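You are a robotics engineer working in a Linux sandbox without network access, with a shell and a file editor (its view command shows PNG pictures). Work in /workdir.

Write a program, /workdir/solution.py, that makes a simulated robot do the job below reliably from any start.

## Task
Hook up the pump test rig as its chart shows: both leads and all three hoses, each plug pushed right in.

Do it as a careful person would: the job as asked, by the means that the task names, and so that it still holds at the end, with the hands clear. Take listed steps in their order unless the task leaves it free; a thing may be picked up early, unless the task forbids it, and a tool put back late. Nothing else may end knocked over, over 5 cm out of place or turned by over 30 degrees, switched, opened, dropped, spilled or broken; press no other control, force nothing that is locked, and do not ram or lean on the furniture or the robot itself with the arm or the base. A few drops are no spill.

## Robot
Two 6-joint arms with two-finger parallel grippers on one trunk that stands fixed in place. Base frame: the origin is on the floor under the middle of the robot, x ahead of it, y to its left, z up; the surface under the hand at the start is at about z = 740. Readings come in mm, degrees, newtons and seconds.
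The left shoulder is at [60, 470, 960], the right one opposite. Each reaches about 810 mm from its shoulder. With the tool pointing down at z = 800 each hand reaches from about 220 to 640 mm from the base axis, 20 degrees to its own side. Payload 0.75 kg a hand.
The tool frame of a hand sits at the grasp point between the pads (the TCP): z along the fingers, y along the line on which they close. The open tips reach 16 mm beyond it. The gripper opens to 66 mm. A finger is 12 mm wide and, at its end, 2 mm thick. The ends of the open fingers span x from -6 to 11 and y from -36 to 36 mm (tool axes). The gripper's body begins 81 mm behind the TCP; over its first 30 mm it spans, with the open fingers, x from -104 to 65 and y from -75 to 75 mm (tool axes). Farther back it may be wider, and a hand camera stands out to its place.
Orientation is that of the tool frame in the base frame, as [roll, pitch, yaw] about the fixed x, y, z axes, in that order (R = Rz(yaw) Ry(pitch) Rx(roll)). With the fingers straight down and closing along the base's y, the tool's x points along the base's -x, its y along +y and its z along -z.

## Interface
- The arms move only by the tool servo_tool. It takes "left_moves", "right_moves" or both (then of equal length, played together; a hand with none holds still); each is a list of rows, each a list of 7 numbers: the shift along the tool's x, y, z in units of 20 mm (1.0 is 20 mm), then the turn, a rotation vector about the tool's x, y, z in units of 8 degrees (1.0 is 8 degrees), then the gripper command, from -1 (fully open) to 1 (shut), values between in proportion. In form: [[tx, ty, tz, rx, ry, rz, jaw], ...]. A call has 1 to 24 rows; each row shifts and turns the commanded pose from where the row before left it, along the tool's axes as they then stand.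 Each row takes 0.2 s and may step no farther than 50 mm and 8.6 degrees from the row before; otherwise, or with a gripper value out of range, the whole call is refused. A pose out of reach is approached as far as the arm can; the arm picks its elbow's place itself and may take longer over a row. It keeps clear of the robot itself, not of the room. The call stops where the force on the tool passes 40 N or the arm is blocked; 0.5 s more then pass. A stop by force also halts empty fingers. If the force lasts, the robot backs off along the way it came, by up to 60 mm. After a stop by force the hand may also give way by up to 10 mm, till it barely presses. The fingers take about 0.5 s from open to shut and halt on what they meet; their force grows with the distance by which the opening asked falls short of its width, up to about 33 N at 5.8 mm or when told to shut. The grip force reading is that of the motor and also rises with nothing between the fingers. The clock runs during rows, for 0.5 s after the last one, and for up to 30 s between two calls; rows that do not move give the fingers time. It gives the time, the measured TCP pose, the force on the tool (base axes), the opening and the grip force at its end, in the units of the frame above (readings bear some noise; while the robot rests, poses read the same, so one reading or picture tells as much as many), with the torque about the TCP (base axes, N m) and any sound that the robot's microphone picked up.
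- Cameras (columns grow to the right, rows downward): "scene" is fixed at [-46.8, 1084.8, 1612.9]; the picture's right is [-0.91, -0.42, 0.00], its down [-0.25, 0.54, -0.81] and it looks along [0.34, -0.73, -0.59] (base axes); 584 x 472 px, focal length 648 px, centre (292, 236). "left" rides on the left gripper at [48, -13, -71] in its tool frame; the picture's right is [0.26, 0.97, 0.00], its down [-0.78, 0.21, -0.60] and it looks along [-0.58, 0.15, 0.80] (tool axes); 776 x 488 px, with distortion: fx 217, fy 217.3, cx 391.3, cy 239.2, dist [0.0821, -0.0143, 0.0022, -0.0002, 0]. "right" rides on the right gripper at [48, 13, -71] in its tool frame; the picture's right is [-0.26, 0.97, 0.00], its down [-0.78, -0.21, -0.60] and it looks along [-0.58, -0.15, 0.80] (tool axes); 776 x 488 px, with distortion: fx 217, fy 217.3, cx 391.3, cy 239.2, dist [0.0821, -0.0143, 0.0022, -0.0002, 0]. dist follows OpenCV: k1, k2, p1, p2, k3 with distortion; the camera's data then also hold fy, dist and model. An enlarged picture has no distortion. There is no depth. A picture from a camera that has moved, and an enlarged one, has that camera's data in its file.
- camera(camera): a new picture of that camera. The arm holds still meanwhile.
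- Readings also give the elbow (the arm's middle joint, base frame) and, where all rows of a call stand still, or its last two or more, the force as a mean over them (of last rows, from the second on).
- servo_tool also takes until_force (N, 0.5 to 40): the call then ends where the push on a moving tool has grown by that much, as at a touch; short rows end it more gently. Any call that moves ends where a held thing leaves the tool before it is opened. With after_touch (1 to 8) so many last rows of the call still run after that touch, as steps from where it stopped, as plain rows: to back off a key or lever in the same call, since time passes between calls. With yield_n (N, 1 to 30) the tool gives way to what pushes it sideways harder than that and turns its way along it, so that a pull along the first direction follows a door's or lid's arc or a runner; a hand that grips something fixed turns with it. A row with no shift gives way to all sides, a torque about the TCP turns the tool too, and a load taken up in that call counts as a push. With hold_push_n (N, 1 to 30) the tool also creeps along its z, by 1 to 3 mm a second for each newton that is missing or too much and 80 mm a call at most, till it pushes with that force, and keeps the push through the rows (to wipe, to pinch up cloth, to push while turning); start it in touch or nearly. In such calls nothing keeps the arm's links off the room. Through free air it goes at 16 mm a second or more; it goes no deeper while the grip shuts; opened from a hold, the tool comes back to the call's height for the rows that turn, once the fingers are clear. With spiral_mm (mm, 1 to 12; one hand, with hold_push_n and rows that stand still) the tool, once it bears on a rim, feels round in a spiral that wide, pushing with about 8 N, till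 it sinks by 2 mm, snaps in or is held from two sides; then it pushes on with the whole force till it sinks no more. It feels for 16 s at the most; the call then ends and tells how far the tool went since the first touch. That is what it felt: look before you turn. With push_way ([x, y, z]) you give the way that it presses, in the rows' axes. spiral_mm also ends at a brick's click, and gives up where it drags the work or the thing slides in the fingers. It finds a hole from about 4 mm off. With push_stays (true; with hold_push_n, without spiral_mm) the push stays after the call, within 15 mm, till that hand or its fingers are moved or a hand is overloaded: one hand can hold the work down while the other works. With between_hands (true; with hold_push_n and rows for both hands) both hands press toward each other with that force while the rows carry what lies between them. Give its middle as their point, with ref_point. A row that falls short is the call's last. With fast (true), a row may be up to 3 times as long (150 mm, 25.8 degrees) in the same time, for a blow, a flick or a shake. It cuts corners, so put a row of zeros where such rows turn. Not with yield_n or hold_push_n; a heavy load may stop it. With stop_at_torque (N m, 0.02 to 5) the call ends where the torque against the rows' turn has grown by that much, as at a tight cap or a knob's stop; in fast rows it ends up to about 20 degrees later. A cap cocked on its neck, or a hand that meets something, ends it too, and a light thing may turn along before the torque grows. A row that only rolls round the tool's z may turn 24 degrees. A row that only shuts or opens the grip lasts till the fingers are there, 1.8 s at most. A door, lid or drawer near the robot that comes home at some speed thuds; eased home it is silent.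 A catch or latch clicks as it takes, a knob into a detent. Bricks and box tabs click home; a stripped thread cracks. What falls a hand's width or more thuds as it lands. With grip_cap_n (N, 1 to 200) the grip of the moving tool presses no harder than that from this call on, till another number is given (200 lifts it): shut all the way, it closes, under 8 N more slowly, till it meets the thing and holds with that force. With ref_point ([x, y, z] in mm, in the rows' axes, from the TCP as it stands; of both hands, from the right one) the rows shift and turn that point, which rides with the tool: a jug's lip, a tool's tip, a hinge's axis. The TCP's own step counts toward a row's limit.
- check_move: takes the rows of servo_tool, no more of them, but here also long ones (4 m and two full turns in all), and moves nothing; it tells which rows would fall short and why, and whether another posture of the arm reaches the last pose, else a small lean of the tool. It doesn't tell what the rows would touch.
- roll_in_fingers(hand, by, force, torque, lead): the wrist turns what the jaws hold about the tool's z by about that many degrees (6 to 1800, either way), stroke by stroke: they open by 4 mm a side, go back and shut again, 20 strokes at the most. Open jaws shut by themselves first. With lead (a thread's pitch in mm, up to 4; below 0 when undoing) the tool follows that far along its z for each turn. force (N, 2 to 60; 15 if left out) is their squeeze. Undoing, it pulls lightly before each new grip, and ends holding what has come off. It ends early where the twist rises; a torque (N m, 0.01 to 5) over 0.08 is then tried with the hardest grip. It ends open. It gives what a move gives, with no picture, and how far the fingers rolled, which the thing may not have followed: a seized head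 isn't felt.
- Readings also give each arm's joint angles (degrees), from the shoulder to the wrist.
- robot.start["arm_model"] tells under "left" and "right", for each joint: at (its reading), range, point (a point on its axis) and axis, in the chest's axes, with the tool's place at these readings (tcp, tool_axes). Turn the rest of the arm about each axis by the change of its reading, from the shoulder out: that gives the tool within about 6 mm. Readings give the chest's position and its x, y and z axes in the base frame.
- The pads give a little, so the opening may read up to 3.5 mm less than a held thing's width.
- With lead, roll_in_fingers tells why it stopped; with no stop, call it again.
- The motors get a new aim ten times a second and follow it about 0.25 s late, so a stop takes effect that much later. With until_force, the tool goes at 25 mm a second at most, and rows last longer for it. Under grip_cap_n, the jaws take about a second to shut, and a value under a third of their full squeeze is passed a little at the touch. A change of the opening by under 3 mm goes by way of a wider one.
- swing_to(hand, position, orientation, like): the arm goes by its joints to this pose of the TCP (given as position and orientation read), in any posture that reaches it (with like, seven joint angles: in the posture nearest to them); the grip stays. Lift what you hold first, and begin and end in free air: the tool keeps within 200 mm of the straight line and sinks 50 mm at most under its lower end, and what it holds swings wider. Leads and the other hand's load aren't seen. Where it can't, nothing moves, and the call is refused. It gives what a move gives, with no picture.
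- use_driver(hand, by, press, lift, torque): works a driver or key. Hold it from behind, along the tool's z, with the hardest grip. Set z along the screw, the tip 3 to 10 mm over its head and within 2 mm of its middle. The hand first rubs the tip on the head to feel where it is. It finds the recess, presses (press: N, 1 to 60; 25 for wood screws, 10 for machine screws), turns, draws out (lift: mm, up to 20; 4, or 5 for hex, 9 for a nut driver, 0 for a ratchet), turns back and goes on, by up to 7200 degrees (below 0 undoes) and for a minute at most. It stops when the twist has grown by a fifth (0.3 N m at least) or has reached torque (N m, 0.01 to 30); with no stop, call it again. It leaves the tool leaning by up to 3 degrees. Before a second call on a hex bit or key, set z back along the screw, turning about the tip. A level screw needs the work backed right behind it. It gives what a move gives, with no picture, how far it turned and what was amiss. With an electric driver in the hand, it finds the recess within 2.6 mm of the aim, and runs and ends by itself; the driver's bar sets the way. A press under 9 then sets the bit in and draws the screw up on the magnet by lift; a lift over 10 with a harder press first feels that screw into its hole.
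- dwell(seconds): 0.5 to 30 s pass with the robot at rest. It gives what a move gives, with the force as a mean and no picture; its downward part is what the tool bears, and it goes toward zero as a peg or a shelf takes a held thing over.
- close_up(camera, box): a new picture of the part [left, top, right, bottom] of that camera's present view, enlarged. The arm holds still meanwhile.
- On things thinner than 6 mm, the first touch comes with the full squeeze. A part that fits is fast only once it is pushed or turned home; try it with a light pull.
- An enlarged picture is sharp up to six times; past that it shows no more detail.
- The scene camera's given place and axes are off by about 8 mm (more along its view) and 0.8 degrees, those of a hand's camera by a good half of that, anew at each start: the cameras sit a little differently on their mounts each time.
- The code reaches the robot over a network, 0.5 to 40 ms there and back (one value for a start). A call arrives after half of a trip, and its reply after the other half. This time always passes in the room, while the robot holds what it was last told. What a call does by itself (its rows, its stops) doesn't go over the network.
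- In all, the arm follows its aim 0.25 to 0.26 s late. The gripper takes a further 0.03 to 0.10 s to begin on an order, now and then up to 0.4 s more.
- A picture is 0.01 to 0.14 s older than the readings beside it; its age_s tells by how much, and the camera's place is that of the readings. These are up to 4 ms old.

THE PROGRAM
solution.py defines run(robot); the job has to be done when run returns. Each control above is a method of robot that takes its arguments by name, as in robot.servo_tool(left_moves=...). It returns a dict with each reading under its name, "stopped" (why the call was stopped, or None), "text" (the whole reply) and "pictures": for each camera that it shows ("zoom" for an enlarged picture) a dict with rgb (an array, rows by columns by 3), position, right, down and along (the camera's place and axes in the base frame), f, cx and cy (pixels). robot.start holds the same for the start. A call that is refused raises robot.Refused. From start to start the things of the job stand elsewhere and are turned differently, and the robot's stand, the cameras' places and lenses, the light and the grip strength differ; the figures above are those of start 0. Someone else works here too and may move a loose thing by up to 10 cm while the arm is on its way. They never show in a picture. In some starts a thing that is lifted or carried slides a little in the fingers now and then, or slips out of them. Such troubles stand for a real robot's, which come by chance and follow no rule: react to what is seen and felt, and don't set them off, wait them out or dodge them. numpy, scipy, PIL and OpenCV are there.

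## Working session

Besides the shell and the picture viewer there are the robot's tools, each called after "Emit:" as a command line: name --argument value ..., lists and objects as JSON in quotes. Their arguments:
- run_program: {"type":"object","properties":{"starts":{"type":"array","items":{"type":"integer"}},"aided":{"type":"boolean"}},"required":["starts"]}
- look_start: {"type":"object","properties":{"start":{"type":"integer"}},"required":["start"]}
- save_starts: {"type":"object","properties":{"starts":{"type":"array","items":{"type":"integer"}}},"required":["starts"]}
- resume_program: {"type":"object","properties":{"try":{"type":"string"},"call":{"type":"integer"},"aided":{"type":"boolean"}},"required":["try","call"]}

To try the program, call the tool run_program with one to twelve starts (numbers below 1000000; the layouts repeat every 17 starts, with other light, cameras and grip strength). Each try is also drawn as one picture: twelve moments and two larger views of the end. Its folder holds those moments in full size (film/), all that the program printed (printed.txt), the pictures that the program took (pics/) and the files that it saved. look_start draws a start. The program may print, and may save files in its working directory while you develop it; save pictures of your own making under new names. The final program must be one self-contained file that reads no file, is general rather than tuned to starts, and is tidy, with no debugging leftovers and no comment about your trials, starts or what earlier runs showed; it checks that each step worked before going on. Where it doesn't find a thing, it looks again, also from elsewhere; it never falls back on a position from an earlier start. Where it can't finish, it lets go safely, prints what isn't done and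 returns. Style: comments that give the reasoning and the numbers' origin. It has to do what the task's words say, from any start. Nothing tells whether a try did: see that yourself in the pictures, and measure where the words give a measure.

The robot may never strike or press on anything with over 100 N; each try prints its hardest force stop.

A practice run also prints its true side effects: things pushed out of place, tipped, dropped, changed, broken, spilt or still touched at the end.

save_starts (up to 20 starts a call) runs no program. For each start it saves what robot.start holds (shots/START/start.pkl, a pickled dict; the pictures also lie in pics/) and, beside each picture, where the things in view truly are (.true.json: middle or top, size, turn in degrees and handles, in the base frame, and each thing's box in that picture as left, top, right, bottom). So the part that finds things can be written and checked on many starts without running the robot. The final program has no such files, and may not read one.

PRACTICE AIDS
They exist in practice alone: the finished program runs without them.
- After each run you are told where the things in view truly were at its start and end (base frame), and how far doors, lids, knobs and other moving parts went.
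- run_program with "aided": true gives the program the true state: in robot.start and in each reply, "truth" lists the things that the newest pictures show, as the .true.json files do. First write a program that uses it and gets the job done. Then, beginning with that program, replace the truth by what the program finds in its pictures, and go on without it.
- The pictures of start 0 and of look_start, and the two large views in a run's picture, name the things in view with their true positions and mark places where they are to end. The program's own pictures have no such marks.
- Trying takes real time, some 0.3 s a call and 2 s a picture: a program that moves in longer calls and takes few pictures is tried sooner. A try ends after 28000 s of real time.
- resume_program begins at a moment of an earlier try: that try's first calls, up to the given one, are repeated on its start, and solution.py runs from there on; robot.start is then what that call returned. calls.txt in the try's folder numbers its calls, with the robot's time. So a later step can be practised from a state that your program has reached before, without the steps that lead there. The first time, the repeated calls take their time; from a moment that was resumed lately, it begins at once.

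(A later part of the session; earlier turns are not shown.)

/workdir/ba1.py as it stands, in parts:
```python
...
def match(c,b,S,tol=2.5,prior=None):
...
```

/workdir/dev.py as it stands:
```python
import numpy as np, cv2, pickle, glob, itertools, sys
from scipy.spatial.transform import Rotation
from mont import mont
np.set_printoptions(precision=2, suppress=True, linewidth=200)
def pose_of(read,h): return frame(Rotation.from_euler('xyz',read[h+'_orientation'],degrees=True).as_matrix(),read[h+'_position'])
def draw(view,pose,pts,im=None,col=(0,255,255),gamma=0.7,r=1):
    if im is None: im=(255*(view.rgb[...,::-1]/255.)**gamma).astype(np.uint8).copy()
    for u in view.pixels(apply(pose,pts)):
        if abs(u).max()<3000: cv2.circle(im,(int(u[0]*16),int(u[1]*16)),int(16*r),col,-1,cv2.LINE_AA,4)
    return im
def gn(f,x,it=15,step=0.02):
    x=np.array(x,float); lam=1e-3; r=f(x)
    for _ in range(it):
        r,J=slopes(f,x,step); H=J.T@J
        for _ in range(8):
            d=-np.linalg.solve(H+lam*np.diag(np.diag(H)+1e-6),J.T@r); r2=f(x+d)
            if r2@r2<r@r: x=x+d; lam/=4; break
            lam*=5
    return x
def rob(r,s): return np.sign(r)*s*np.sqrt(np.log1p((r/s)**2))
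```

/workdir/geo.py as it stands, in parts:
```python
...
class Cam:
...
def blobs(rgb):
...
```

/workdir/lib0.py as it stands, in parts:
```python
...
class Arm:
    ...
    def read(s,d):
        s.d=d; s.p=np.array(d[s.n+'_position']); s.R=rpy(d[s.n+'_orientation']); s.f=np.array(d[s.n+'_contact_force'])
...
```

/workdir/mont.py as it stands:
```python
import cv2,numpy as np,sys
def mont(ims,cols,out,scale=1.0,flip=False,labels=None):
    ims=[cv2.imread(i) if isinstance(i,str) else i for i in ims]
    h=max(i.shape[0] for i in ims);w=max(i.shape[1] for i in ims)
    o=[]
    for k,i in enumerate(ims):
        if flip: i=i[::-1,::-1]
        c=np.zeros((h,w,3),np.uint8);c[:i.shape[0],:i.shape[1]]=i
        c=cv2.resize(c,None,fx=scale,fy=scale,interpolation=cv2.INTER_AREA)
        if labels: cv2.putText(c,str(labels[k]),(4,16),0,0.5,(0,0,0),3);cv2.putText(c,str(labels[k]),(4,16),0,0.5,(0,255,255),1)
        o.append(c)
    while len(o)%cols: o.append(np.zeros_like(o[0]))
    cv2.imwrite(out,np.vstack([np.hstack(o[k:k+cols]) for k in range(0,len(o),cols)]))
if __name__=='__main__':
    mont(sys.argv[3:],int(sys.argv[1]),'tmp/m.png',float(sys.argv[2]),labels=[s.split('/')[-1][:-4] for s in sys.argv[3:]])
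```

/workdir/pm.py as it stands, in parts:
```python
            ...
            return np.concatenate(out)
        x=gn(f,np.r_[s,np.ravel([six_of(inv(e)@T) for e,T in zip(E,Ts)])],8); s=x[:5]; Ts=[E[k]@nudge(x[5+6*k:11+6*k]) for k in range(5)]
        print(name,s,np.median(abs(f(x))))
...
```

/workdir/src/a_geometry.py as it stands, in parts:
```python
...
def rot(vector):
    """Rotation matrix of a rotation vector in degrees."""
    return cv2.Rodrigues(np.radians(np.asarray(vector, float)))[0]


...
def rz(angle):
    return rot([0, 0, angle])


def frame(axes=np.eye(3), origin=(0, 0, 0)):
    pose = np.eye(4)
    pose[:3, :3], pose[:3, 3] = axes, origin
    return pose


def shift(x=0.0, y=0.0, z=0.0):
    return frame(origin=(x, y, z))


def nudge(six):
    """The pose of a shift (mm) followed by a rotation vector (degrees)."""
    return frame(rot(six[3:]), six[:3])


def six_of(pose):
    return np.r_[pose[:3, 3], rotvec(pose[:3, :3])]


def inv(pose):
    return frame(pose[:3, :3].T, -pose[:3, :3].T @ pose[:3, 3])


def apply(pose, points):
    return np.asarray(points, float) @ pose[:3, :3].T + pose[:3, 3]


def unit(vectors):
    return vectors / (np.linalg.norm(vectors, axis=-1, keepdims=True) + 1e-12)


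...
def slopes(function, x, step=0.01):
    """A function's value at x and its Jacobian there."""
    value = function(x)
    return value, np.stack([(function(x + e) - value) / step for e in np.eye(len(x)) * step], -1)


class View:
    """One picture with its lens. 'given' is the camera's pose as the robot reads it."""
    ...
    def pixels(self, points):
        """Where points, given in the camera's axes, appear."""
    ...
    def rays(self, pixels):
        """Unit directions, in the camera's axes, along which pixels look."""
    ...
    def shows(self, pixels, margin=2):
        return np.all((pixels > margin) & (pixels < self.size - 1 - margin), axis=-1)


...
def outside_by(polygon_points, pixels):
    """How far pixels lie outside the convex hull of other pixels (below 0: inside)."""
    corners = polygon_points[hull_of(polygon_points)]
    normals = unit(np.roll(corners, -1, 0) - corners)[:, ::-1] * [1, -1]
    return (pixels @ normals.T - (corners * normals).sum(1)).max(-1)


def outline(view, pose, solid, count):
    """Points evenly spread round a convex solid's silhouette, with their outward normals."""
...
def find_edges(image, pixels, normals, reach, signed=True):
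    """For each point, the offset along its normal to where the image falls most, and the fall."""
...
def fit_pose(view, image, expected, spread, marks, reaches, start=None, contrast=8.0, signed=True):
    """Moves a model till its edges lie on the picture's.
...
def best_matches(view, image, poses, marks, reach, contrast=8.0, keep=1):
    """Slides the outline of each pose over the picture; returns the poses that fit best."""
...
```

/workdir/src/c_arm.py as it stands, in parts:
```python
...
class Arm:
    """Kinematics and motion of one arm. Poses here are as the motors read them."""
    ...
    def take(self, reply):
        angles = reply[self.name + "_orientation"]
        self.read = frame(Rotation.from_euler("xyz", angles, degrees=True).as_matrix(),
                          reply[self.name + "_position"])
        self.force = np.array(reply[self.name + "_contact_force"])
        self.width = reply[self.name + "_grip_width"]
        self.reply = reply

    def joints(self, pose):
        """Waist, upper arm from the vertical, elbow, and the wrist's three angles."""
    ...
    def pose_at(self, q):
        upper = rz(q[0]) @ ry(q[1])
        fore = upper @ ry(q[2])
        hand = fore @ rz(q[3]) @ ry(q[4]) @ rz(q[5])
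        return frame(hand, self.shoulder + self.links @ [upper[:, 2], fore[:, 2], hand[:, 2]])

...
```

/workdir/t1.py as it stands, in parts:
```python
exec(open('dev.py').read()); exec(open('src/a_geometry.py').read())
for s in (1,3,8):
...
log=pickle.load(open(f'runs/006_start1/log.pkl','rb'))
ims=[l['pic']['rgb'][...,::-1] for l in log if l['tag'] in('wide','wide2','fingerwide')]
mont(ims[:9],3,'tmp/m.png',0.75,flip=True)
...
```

View /workdir/tmp/m.png

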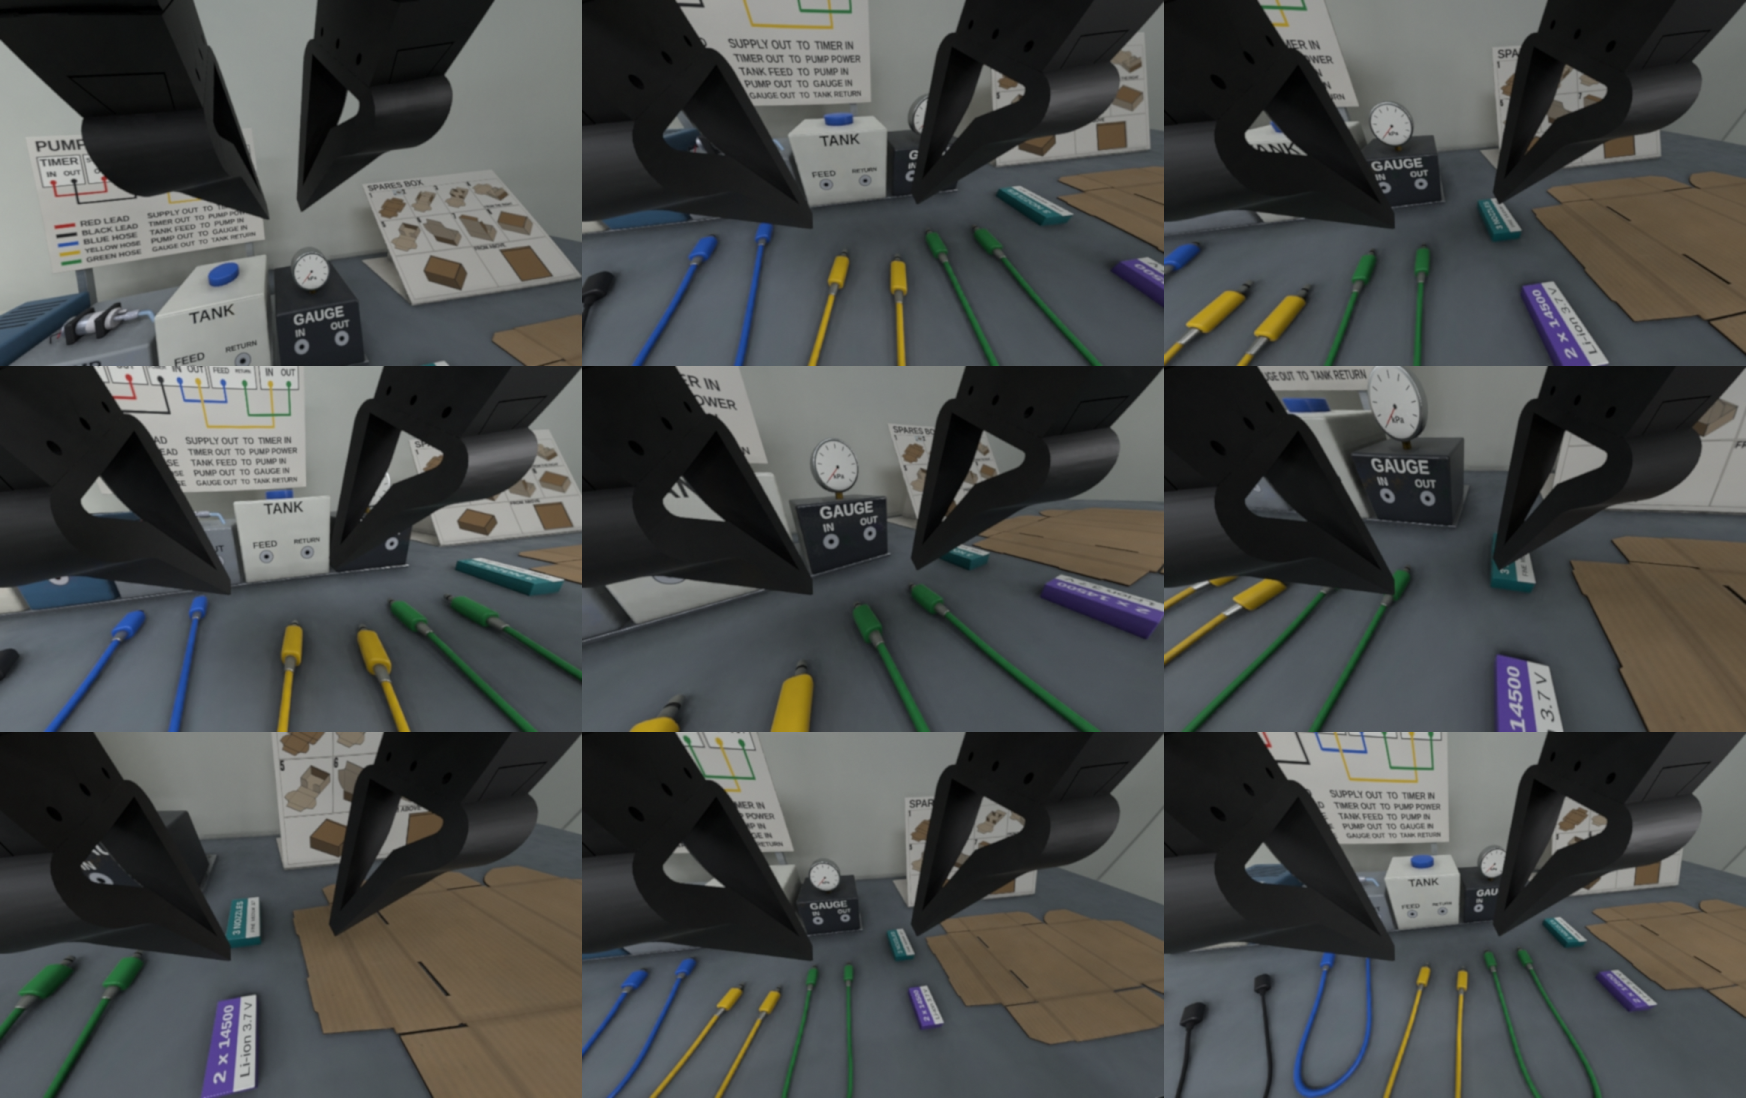

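View /workdir/tmp/m2.png

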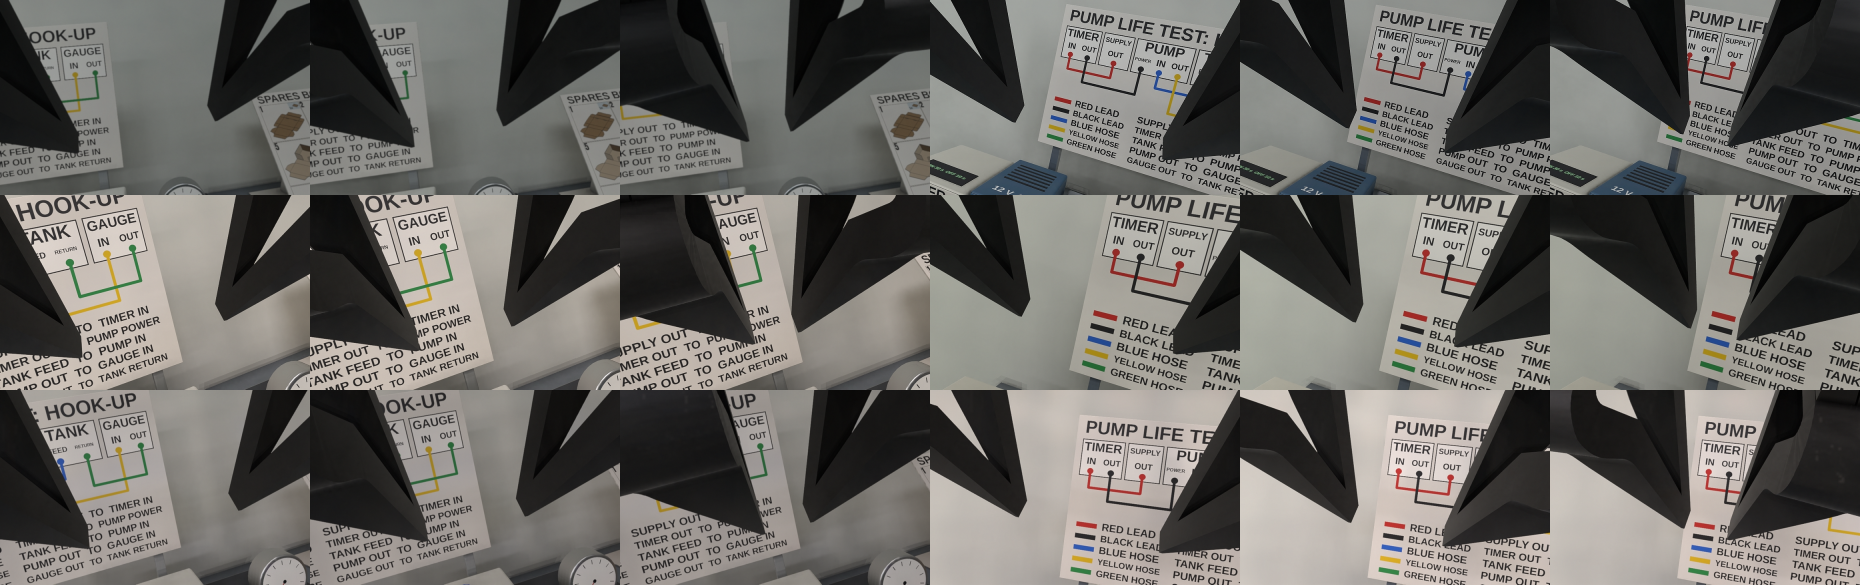

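```bash
cd /workdir && cat > fm2.py <<'E'
exec(open('dev.py').read()); exec(open('src/a_geometry.py').read())
ZB=-10
def finger(s,side,w):
    xa,xb,yb,t,yi,xb2,y0,xt,zt=s
    P=np.array([[6,y0,16],[-6,y0,16],[xt,t,zt],[-xt,t,zt],[xa,yi,ZB],[xb2,yi,ZB],[xa,yb,ZB],[xb,yb,ZB]],float); P[:,1]=side*(P[:,1]+w/2); return P
def marks_for(v,s,w):
    def m(T):
        P=[];N=[]
        for side in(1,-1):
            p,n=outline(v,T,finger(s,side,w),120); k=p[:,2]>ZB+1; P.append(p[k]);N.append(n[k])
        return np.vstack(P),np.vstack(N)
    return m
s=np.array([-13.4,13.4,13.7,2,0,13.4,0,6,16])
items=[]
for st in(1,3,8):
    log=pickle.load(open(f'runs/006_start{st}/log.pkl','rb'))
    for l in log:
        if l['tag']=='finger':
            v=View(l['pic']); h=l['hand']; items.append([v,(st,h),l['read'][h+'_grip_width'],inv(v.given)@pose_of(l['read'],h)])
T={}
keys=list(dict.fromkeys(i[1] for i in items))
s0=s.copy()
for rnd in range(4):
    obs=[];ims=[]
    for v,h,w,T0 in items:
        F=-v.grey; m=marks_for(v,s,w)
        if h not in T:
            st=best_matches(v,F,[shift(0,0,d)@T0 for d in(-12,-8,-4,0,4,8,12)],m,70)[0]
            T[h],sup=fit_pose(v,F,T0,[6,6,6,.5,.5,.5],m,[20,12,8,5],st); print(h,sup)
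        p,n=m(T[h]); u=v.pixels(apply(T[h],p)); k=v.shows(u); off,fall=find_edges(F,u,n,[12,8,5,4][rnd]); k&=fall>6
        obs.append(((u+n*off[:,None])[k],np.sign(p[k,1]))); im=draw(v,T[h],p)
        for q in obs[-1][0]: cv2.circle(im,tuple(q.round().astype(int)),1,(0,0,255),-1)
        ims.append(im)
    T0s={h:t for _,h,_,t in items}
    def f(x):
        X=x[9:].reshape(-1,6); out=[(x[:9]-s0)/1,(X/[6,6,6,.5,.5,.5]).ravel()]
        for (v,h,w,T0),(e,sd) in zip(items,obs):
            Tt=T0s[h]@nudge(X[keys.index(h)])
            for side in(1,-1): out.append(rob(outside_by(v.pixels(apply(Tt,finger(x[:9],side,w))),e[sd==side]),[3,2,1,1][rnd])/2)
        return np.concatenate(out)
    x=gn(f,np.r_[s,np.ravel([six_of(inv(T0s[h])@T[h]) for h in keys])],6); s=x[:9]
    T={h:T0s[h]@nudge(x[9+6*k:15+6*k]) for k,h in enumerate(keys)}
    print(s,np.median(abs(f(x)))*2)
for k,h in enumerate(keys): print(h,inv(T0s[h])[:3,3],inv(T[h])[:3,3],x[9+6*k:15+6*k])
print([i[2] for i in items])
cr=[]
for (v,h,w,T0) in items[6:12]:
    p,n=marks_for(v,s,w)(T[h])
    for side in(-1,1):
        u=v.pixels(apply(T[h],[0,side*w/2,12])); x0,y0=np.maximum(u-50,0).astype(int)
        im=cv2.resize((255*(v.rgb[y0:y0+100,x0:x0+100,::-1]/255)**0.6).astype(np.uint8),None,fx=3,fy=3,interpolation=cv2.INTER_CUBIC)
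        for q in v.pixels(apply(T[h],p)): cv2.circle(im,tuple(((q-[x0,y0]+0.5)*3-0.5).round().astype(int)),1,(0,0,255),-1)
        cr.append(im)
mont(cr,6,'tmp/m.png')
pickle.dump((s,{h:inv(T[h]) for h in T}),open('tmp/fm2.pkl','wb'))
E
time OMP_NUM_THREADS=1 python3 fm2.py
```

```text
(1, 'right') 0.37673008
(1, 'left') 0.35760534
(3, 'right') 0.30934516
(3, 'left') 0.34626877
(8, 'right') 0.3058782
(8, 'left') 0.28936416
[-14.87   9.32  15.77   1.67   2.57  13.19  -0.14   5.5   15.21] 0.8735554949075632
[-13.74   9.98  14.87   2.01   2.64  13.02   0.06   5.32  15.72] 0.56251312735059
[-13.26  10.51  13.7    2.13   2.57  13.22   0.11   5.27  15.95] 0.42389232124325904
[-12.96  10.73  13.05   2.23   2.5   13.29   0.16   5.27  15.88] 0.39812966268998773
(1, 'right') [ 49.29  13.67 -70.45] [ 51.55   9.84 -76.79] [-1.79  3.45  6.6  -0.11  0.27  0.58]
(1, 'left') [ 47.97 -11.15 -71.3 ] [ 45.84  -9.96 -70.68] [ 2.2  -0.91 -0.62 -0.4   0.09  0.26]
(3, 'right') [ 48.56  12.23 -70.01] [ 45.23  12.61 -74.14] [ 3.21  0.11  4.14  0.05  0.02 -0.7 ]
(3, 'left') [ 47.54 -14.29 -70.71] [ 45.46  -6.56 -68.29] [ 1.91 -7.68 -2.54 -0.05 -0.14  0.01]
(8, 'right') [ 48.75  12.13 -70.49] [ 43.71  16.85 -68.07] [ 5.21 -4.5  -2.26 -0.05  0.19 -0.21]
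(8, 'left') [ 48.56 -13.7  -71.76] [ 45.96 -10.63 -75.39] [ 2.62 -3.44  3.7   0.08  0.06  0.33]
[66.3, 43.1, 19.9, 66.0, 43.2, 19.8, 65.9, 43.0, 20.1, 65.8, 42.9, 19.8, 66.3, 42.9, 20.0, 65.8, 43.0, 19.7]
real	0m18.744s
user	0m17.806s
sys	0m0.948s
```

View /workdir/tmp/m.png

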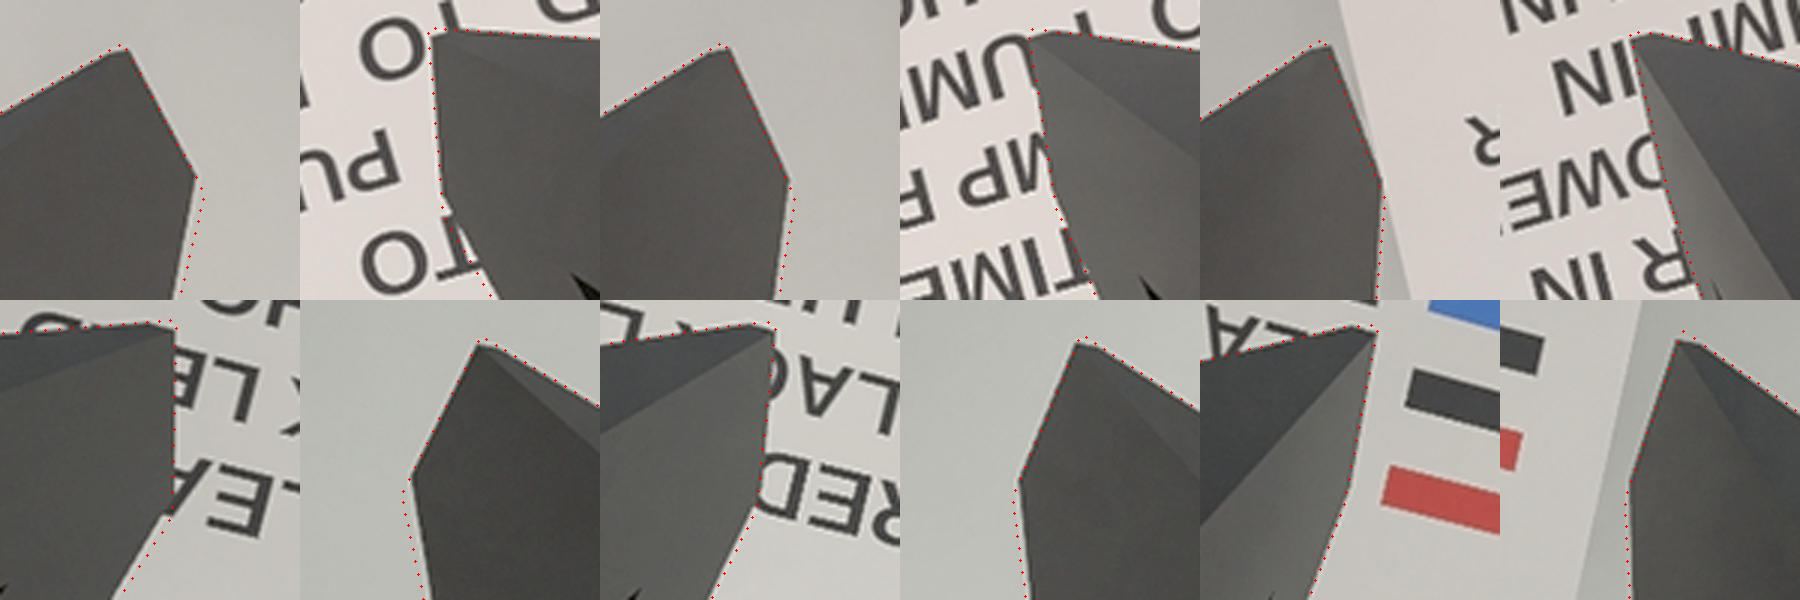

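```bash
cd /workdir && python3 - <<'E'
s=open('fm2.py').read()
a=s.index('def finger'); b=s.index('def marks_for')
s=s[:a]+'''def finger(s,side,w):
    xa,xb,yb,t,yi,xb2,y0,xt,x1=s
    P=np.array([[x1,y0,16],[-x1,y0,16],[xt,t,16],[-xt,t,16],[xa,yi,ZB],[xb2,yi,ZB],[xa,yb,ZB],[xb,yb,ZB]],float); P[:,0]+=2.5; P[:,1]=side*(P[:,1]+w/2); return P
'''+s[b:]
s=s.replace("s=np.array([-13.4,13.4,13.7,2,0,13.4,0,6,16])","s=np.array([-13.,11,13.,2,1.5,13.,0,5.,5.3])").replace('range(4)','range(5)').replace('[12,8,5,4]','[12,8,5,4,4]').replace('[3,2,1,1]','[3,2,1,1,1]').replace('[20,12,8,5],st)','[20,12,8,5],st,contrast=8)')
open('fm2.py','w').write(s)
E
time OMP_NUM_THREADS=1 python3 fm2.py
```

```text
(1, 'right') 0.79310346
(1, 'left') 0.73918945
(3, 'right') 0.75524473
(3, 'left') 0.7887324
(8, 'right') 0.7847222
(8, 'left') 0.7777778
[-13.97  10.17  13.16   1.96   2.45  12.78  -0.01   4.82   5.1 ] 0.26264036168792604
[-14.17  10.14  13.14   1.93   2.52  12.68  -0.02   4.84   5.06] 0.24510980759986284
[-14.16  10.15  13.13   1.88   2.51  12.67   0.     4.86   5.07] 0.23151382900116962
[-14.15  10.15  13.13   1.87   2.51  12.68   0.     4.87   5.07] 0.2266568451618437
[-14.15  10.15  13.13   1.87   2.51  12.68   0.     4.87   5.07] 0.22679799635570191
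(1, 'right') [ 49.29  13.67 -70.45] [ 53.35   9.85 -76.59] [-3.66  3.45  6.37 -0.13  0.22  0.59]
(1, 'left') [ 47.97 -11.15 -71.3 ] [ 47.61  -9.75 -70.57] [ 0.31 -0.97 -0.83 -0.46 -0.01  0.16]
(3, 'right') [ 48.56  12.23 -70.01] [ 47.08  12.63 -73.92] [ 1.35  0.19  3.93 -0.03  0.   -0.67]
(3, 'left') [ 47.54 -14.29 -70.71] [ 47.24  -6.35 -68.13] [ 0.04 -7.72 -2.79 -0.13 -0.23 -0.07]
(8, 'right') [ 48.75  12.13 -70.49] [ 45.53  16.97 -67.91] [ 3.33 -4.47 -2.41 -0.17  0.14 -0.21]
(8, 'left') [ 48.56 -13.7  -71.76] [ 47.76 -10.46 -75.2 ] [ 0.76 -3.49  3.45  0.03  0.    0.26]
[66.3, 43.1, 19.9, 66.0, 43.2, 19.8, 65.9, 43.0, 20.1, 65.8, 42.9, 19.8, 66.3, 42.9, 20.0, 65.8, 43.0, 19.7]
real	0m18.773s
user	0m18.042s
sys	0m0.832s
```

View /workdir/tmp/m.png

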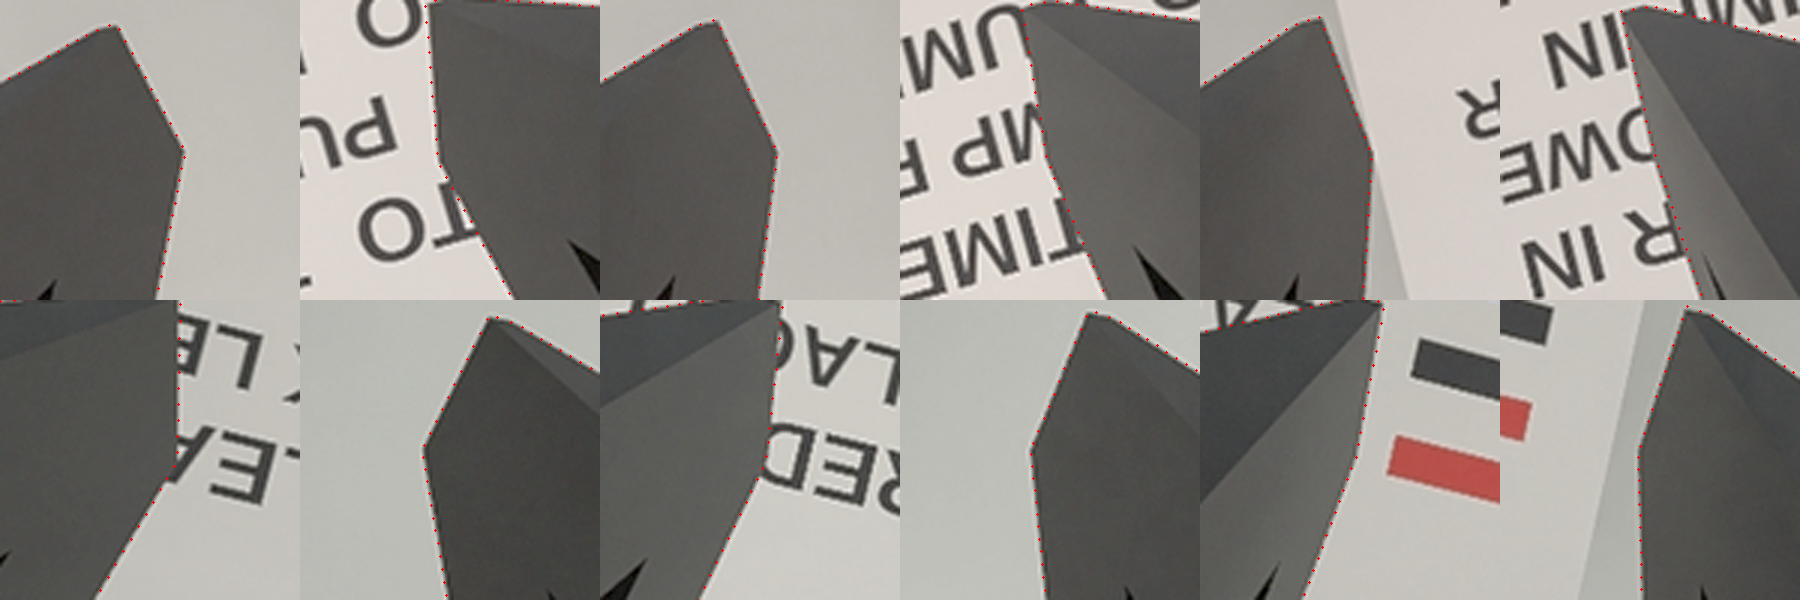

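```bash
cd /workdir && cat > sc1.py <<'E'
exec(open('dev.py').read()); exec(open('src/a_geometry.py').read())
from geo import blobs
def body(w,r,L,fr_,ch,chl):
    out=[]
    a=np.radians(np.linspace(0,90,7))
    for x,ins in [(0,ch),(-chl,0)]+[(-L+fr_-fr_*np.sin(t),fr_*(1-np.cos(t))) for t in np.radians([0,30,60,90])]:
        s=1-ins/(w/2)
        for sy in(1,-1):
            for sz in (1,-1): out.append(np.stack([np.full(7,x),s*sy*(w/2-r+r*np.cos(a)),s*sz*(w/2-r+r*np.sin(a))],1))
    return np.vstack(out)
B={'hose':body(17,5.83,31.24,2.09,2.33,1.47),'power':body(16,5.25,30.75,1.94,1.4,1.22)}
WT=dict(red=[1,-.5,-.5],black=[-.33,-.33,-.33],blue=[-.6,-.4,1],yellow=[.5,.5,-1],green=[-.6,1,-.4])
th=np.linspace(0,6.28,12); boot=np.vstack([np.stack([np.full(12,x),5.5*np.cos(th),5.5*np.sin(th)],1) for x in(-30,-45)])
def mk(v,kind):
    def m(T):
        p,n=outline(v,T,B[kind],100); u=v.pixels(apply(T,p))
        k=outside_by(v.pixels(apply(T,boot)),u)>0; return p[k],n[k]
    return m
if __name__=='__main__':
  out=[];ims=[]
  for st in (1,3,8):
    log=pickle.load(open(f'runs/006_start{st}/log.pkl','rb')); grp=None
    for i,l in enumerate(log):
        if l['tag']=='wide': grp=i
        if isinstance(l['tag'],tuple):
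            t=l['tag'][1]; col,kind=t['name'].split()[:2]; v=View(l['pic']); F=v.rgb@np.float32(WT[col])
            if not out: print(t)
            P=frame(rz(t['yaw']+90),t['centre'])@shift(13 if kind=='hose' else 15)
            T0=inv(v.given)@P
            s=best_matches(v,F,[frame(T0[:3,:3],T0[:3,3]*k) for k in(.9,1,1.1)],mk(v,kind),110)[0]
            T,sup=fit_pose(v,F,T0,[20,20,20,5,5,5],mk(v,kind),[15,10,6,4,3],s)
            out.append((st,grp,i,t,T,sup))
            im=draw(v,T,mk(v,kind)(T)[0]); q=v.pixels(apply(T,[-15,0,0])); ims.append(cv2.getRectSubPix(im,(300,300),(float(q[0]),float(q[1]))))
  pickle.dump(out,open('tmp/sc1.pkl','wb'))
  mont(ims,11,'tmp/m.png',0.55,labels=[f'{o[2]} {o[5]:.2f}' for o in out])
E
time OMP_NUM_THREADS=1 python3 sc1.py
```

```text
{'name': 'blue hose plug', 'centre': [508.0, 151.0, 748.0], 'size': [17.0, 17.0, 54.0], 'yaw': -78.0, 'tilt': 90, 'foot_top_z': [740.0, 757.0]}
real	0m9.643s
user	0m8.813s
sys	0m0.849s
```

View /workdir/tmp/m.png

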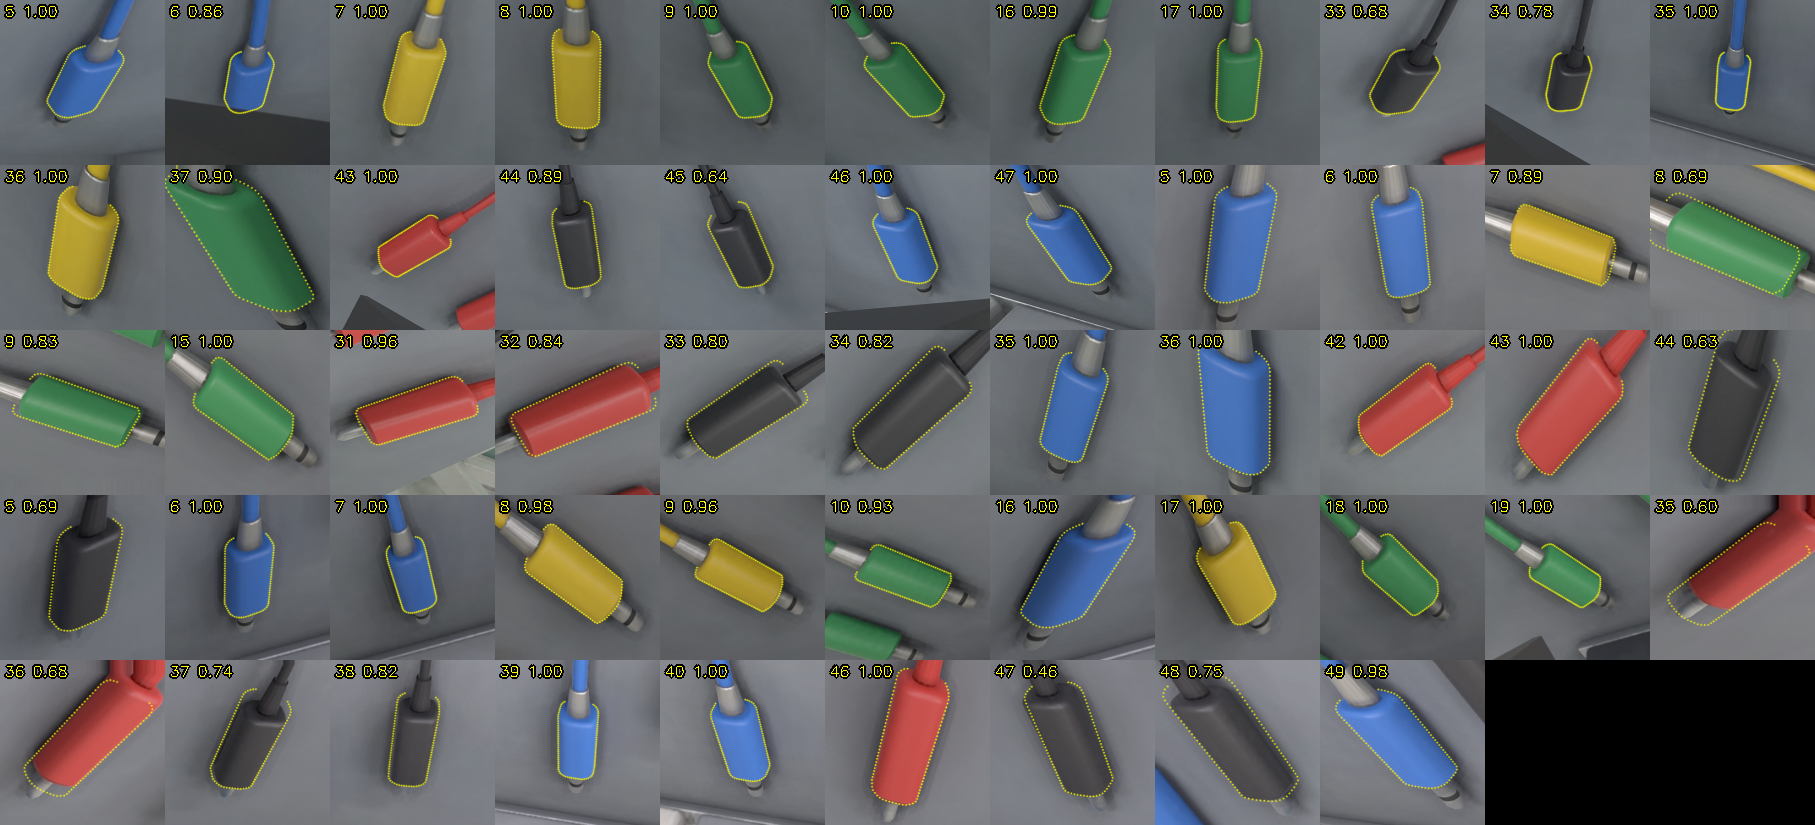

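```bash
cd /workdir && cat > sc2.py <<'E'
exec(open('dev.py').read()); exec(open('src/a_geometry.py').read())
from geo import blobs,Cam
from ba1 import match
fits=pickle.load(open('tmp/sc1.pkl','rb'))
S0=np.array([235.35,175.89,87.18,0,-54.61,-108.96,-185.29,-252.53,-336.77,-397.67])*1.035
G=[]
for st in (1,3,8):
    log=pickle.load(open(f'runs/006_start{st}/log.pkl','rb'))
    ms=[match(Cam(l['pic']),blobs(l['pic']['rgb']),S0) for l in log if l['tag'] in('wide','wide2','fingerwide')]
    o=np.median([m[3] for m in ms if m and len(m[1])>=4],0); print(st,o,[len(m[1]) if m else 0 for m in ms])
    for i,l in enumerate(log):
        if l['tag']=='wide':
            c=Cam(l['pic']); b=blobs(c.rgb); m=match(c,b,S0,4,o[:2]); v=View(l['pic']); so={}
            if m:
                for k,j in zip(m[1],m[2]): so[k]=v.rays(b[j,:2])
                for l2 in log[i+1:i+12]:
                    if l2['tag']=='wide': break
                    if l2['tag']=='rig':
                        v2=View(l2['pic']); bb=blobs(l2['pic']['rgb'])
                        for q in bb:
                            r=v2.rays(q[:2])@v2.given[:3,:3].T@v.given[:3,:3]
                            for k in so:
                                if np.linalg.norm(r-so[k])<0.006: so[k]=r
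            pl=[(f[3],inv(v.given)@View(log[f[2]]['pic']).given@f[4]) for f in fits if f[0]==st and f[1]==i and f[5]>0.925]
            G.append(dict(st=st,i=i,h=l['hand'],given=v.given,so=so,pl=pl,o=o,read=pose_of(l['read'],l['hand']))); print(i,list(so),len(pl))
sts=[1,3,8]
def f(x):
    S=np.r_[x[:3],0,x[3:9]]; z=x[9]; sc=dict(hose=x[10],power=x[11]); off=dict(hose=x[12],power=x[13]); out=[(x[:9]-np.delete(S0,3))/8,(x[12:14]-[-13,-15])/2]
    for k,g in enumerate(G):
        o=x[14+3*sts.index(g['st']):][:3]; d=x[23+6*k:29+6*k]; C=frame(rot(d[3:])@g['given'][:3,:3],g['given'][:3,3]+d[:3]); out+=[d/10]
        rig=frame(rz(o[2]),[o[0],o[1],z])
        for j,r in g['so'].items(): out.append((unit(apply(inv(C)@rig,[0,S[j],0]))-r)/0.0015)
        for t,T in g['pl']:
            kind=t['name'].split()[1]; p=apply(T,[off[kind],0,0])*sc[kind]/100; q=apply(inv(C),t['centre']+np.array([0,0,(740+t['size'][0]/2-t['centre'][2])*0.5]))
            out+=[(unit(p)-unit(q))*np.linalg.norm(q)/0.4,rob(np.array([np.linalg.norm(p)-np.linalg.norm(q)]),2)/1.5]
    return np.concatenate(out)
x=np.r_[np.delete(S0,3),795,97,97,-13,-15,np.ravel([[*[g['o'] for g in G if g['st']==s][0][:2],0] for s in sts]),np.zeros(6*len(G))]
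x=gn(f,x,12); r,J=slopes(f,x); sd=np.sqrt(np.diag(np.linalg.inv(J.T@J)))
print(x[:14]);print(sd[:14]);print(x[14:23].reshape(3,3)); print(r@r,len(r)-len(x))
for k,g in enumerate(G): print(g['st'],g['h'],x[23+6*k:29+6*k],sd[23+6*k:29+6*k])
E
time OMP_NUM_THREADS=1 python3 sc2.py
```

```text
1 [583.3  162.48 798.21] [3, 0, 0, 3, 0, 0, 0, 0, 3, 5, 4, 4, 4, 3, 3, 0, 6, 4]
4 [] 5
15 [] 2
32 [np.int64(3), np.int64(4), np.int64(5), np.int64(9)] 2
42 [np.int64(0), np.int64(1), np.int64(2), np.int64(6)] 3
3 [473.19  76.56 789.1 ] [0, 6, 5, 5, 0, 0, 0, 6, 5, 0, 7, 5, 6, 0, 0, 0, 6, 6]
4 [np.int64(2), np.int64(3), np.int64(4), np.int64(5), np.int64(6), np.int64(9)] 2
14 [np.int64(5), np.int64(6), np.int64(7), np.int64(8), np.int64(9)] 1
30 [np.int64(0), np.int64(1), np.int64(3), np.int64(4), np.int64(5), np.int64(6), np.int64(7)] 3
41 [np.int64(0), np.int64(1), np.int64(2), np.int64(3), np.int64(4)] 2
8 [521.55  79.16 788.31] [0, 3, 4, 4, 4, 0, 0, 6, 5, 0, 5, 0, 7, 3, 4, 0, 4, 5]
4 [np.int64(2), np.int64(5), np.int64(6)] 5
15 [np.int64(4), np.int64(5), np.int64(8), np.int64(9)] 4
34 [np.int64(0), np.int64(1), np.int64(3), np.int64(4), np.int64(7)] 2
45 [] 2
[ 239.45  179.24   89.01  -56.16 -112.1  -191.25 -261.5  -349.77 -413.96  791.34   99.12   98.28  -13.73  -15.44]
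[0.98 0.63 0.41 0.27 0.33 0.45 0.64 0.61 0.81 0.58 0.16 0.38 0.77 1.06]
[[575.   178.95  -0.08]
 [474.69  79.46   0.05]
 [524.65  79.32   0.14]]
36.65955382357333 249
1 right [ -4.9  -10.87   1.32  -3.8    0.18   5.14] [2.45 0.95 2.02 0.2  0.74 0.12]
1 right [-4.92 -5.73  6.22 -4.57  1.19  4.31] [8.03 4.88 5.75 1.   2.34 0.77]
1 left [ 5.51  5.    1.81 -1.78  2.27  3.57] [1.76 1.26 1.94 0.15 0.53 0.25]
1 left [ 2.62  2.18 -1.05 -2.01  1.37  4.2 ] [1.84 1.32 1.85 0.16 0.54 0.24]
3 right [ 2.81 -0.98  5.91  2.35  2.8  -4.63] [2.86 0.63 2.21 0.12 0.94 0.15]
3 right [-1.23 -1.19  3.86  2.93  1.26 -5.22] [3.46 1.42 2.97 0.24 1.21 0.2 ]
3 left [ 2.18  8.24  0.69 -1.92  2.54  2.18] [2.09 0.73 1.28 0.1  0.64 0.16]
3 left [ 1.42  7.44 -0.75 -2.03  1.71  2.74] [3.54 1.05 2.29 0.21 1.1  0.22]
8 right [ 2.58  3.96  0.85  1.08  1.98 -0.95] [1.83 0.73 1.64 0.13 0.59 0.11]
8 right [ 3.19  4.7   0.28  1.24  1.14 -1.54] [2.15 1.03 1.79 0.15 0.67 0.13]
8 left [ 0.68  0.9   4.4   3.09 -2.   -3.55] [3.32 0.93 3.54 0.13 1.08 0.19]
8 left [-0.6   1.48  2.41  3.61 -1.65 -4.47] [8.45 3.39 3.93 1.05 2.5  0.27]
real	0m22.331s
user	0m23.058s
sys	0m0.888s
```

```bash
cd /workdir && cat > ja.py <<'E'
exec(open('dev.py').read()); exec(open('src/a_geometry.py').read()); exec(open('src/c_arm.py').read())
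from geo import blobs,Cam
from ba1 import match
import os
S=np.array([239.3,179.2,89,0,-56.1,-112.1,-191.3,-261.4,-349.8,-413.9])
class Rb: pass
rb=Rb(); rb.start=pickle.load(open('shots/0/start.pkl','rb')); A={h:Arm(rb,h) for h in('left','right')}
if not os.path.exists('tmp/ja.pkl'):
  D={}
  for run,st in [(3,0),(3,1),(3,3),(3,10),(6,1),(6,3),(6,8)]:
    log=[l for l in pickle.load(open(f'runs/00{run}_start{st}/log.pkl','rb')) if 'dist' in l['pic']]
    bs=[blobs(l['pic']['rgb']) for l in log]
    ms=[match(Cam(l['pic']),b,S) for l,b in zip(log,bs)]
    o=np.median([m[3] for m in ms if m and len(m[1])>=4],0); V=[]
    for l,b in zip(log,bs):
        m=match(Cam(l['pic']),b,S,3,o[:2])
        if m and len(m[1])>=4:
            v=View(l['pic']); V.append(dict(h=l['hand'],read=pose_of(l['read'],l['hand']),given=v.given,ids=m[1],rays=v.rays(b[m[2],:2])))
    D[run,st]=(o,V)
  pickle.dump(D,open('tmp/ja.pkl','wb'))
D=pickle.load(open('tmp/ja.pkl','rb'))
for key,(o,V) in D.items():
  for h in A:
    a=A[h]; W=[v for v in V if v['h']==h]
    if len(W)<3: continue
    ox={0:525,1:575,3:475,8:525}.get(key[1],o[0])
    def f(x,raw=False):
        out=[x[:6]/[1,1.5,1.5,2,2,5],x[6:9]/4,x[9:12]/.5,(x[12:14]-o[:2])/20]; e=[]
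        for v in W:
            C=a.pose_at(a.joints(v['read'])+x[:6])@nudge(x[6:12])@inv(v['read'])@v['given']
            P=np.stack([0*S+x[12],S+x[13],0*S+791.3],1)[v['ids']]; p=apply(inv(C),P)
            d=(unit(p)-v['rays'])*np.linalg.norm(p,axis=1)[:,None]; out.append(rob(d.ravel(),2)/1.0); e.append(np.sqrt((d**2).sum(1).mean()))
        return np.array(e) if raw else np.concatenate(out)
    x=gn(f,np.r_[np.zeros(12),o[:2]],10); print(key,h,x,'\n     ',f(x,True).round(1))
E
time OMP_NUM_THREADS=1 python3 ja.py
```

```text
(3, 0) left [  1.42  -0.46   0.52  -4.06   2.36  -0.14   1.38   1.47   7.92  -0.17  -0.12  -0.   512.42 224.44] 
      [0.5 0.3 0.4 0.4 0.3 0.4 1.4 0.8]
(3, 0) right [ -0.71   0.25  -0.12   1.86   1.08  -0.8    4.77   0.1   -3.6    0.17  -0.15  -0.01 524.1  225.23] 
      [0.4 0.2 0.3 0.1 0.2 0.4]
(3, 1) left [  0.68  -0.41   0.13  -1.81   0.82  -2.5    2.39   0.83   2.86   0.44   0.07  -0.02 571.56 177.31] 
      [0.3 0.3 0.5 0.4 0.3 0.3 0.2 0.5]
(3, 1) right [  0.2    0.07   0.09   0.17   1.32  -6.02   6.95  -0.21  -7.65   0.35  -0.21  -0.06 564.83 182.65] 
      [0.5 0.8 0.9 0.5]
(3, 3) left [  0.62  -0.17  -0.42  -2.3    0.21  -0.69   1.93   3.76   5.49   0.18   0.17  -0.01 476.81  72.91] 
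      [0.4 0.4 0.3 0.2 0.1 0.4 0.2]
(3, 3) right [ -1.19  -0.45   0.58   2.74  -0.53   0.52  -2.76   6.7   -2.7   -0.    -0.29  -0.   476.81  89.58] 
      [ 4.3  6.   8.2 11.5  8.8  5.1  3.1 17.8  4.3]
(3, 10) left [  0.47   0.08  -0.01  -1.29   0.59   2.41   4.57   1.42  -1.07   0.33   0.07   0.02 522.62  76.96] 
      [0.4 0.1 0.2 0.2 0.1 0.2 0.3 0.3]
(3, 10) right [  0.19  -0.16   0.11  -0.24   0.26  -0.81  -2.2   -0.63   2.37  -0.11   0.14  -0.01 522.98  78.9 ] 
      [0.3 0.2 0.2 0.2 0.2 0.3 0.1]
(6, 1) left [  0.82  -0.43   0.47  -1.83   0.5   -2.45   0.95  -0.11   2.02   0.42   0.01  -0.02 572.56 177.83] 
      [0.5 0.4 0.6 0.4 0.4 0.6]
(6, 3) left [  0.55  -0.59   0.35  -2.57  -0.24  -0.72   1.87   0.66   4.28   0.02   0.1   -0.01 473.69  70.23] 
      [0.4 0.4 0.3 0.3 0.3]
(6, 3) right [ -0.97  -0.49  -0.04   3.08   0.75   0.42  -0.41  -0.35  -3.51   0.01   0.32  -0.01 472.76  82.71] 
      [5.9 4.1 8.7 8.6 6.8]
(6, 8) left [ -1.48   0.01   0.5    3.53   0.19   0.54   1.82   0.58  -3.03   0.16  -0.    -0.04 518.09  78.01] 
      [5.6 5.6 3.4 3.8 5.7]
(6, 8) right [ -0.68   0.36  -0.84   2.24   0.68  -1.7   -0.25  -0.62  -3.42   0.18  -0.63  -0.12 521.68  77.77] 
      [5.5 6.3 7.7 6.3 7.3]
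real	0m40.155s
user	0m41.688s
sys	0m1.314s
```

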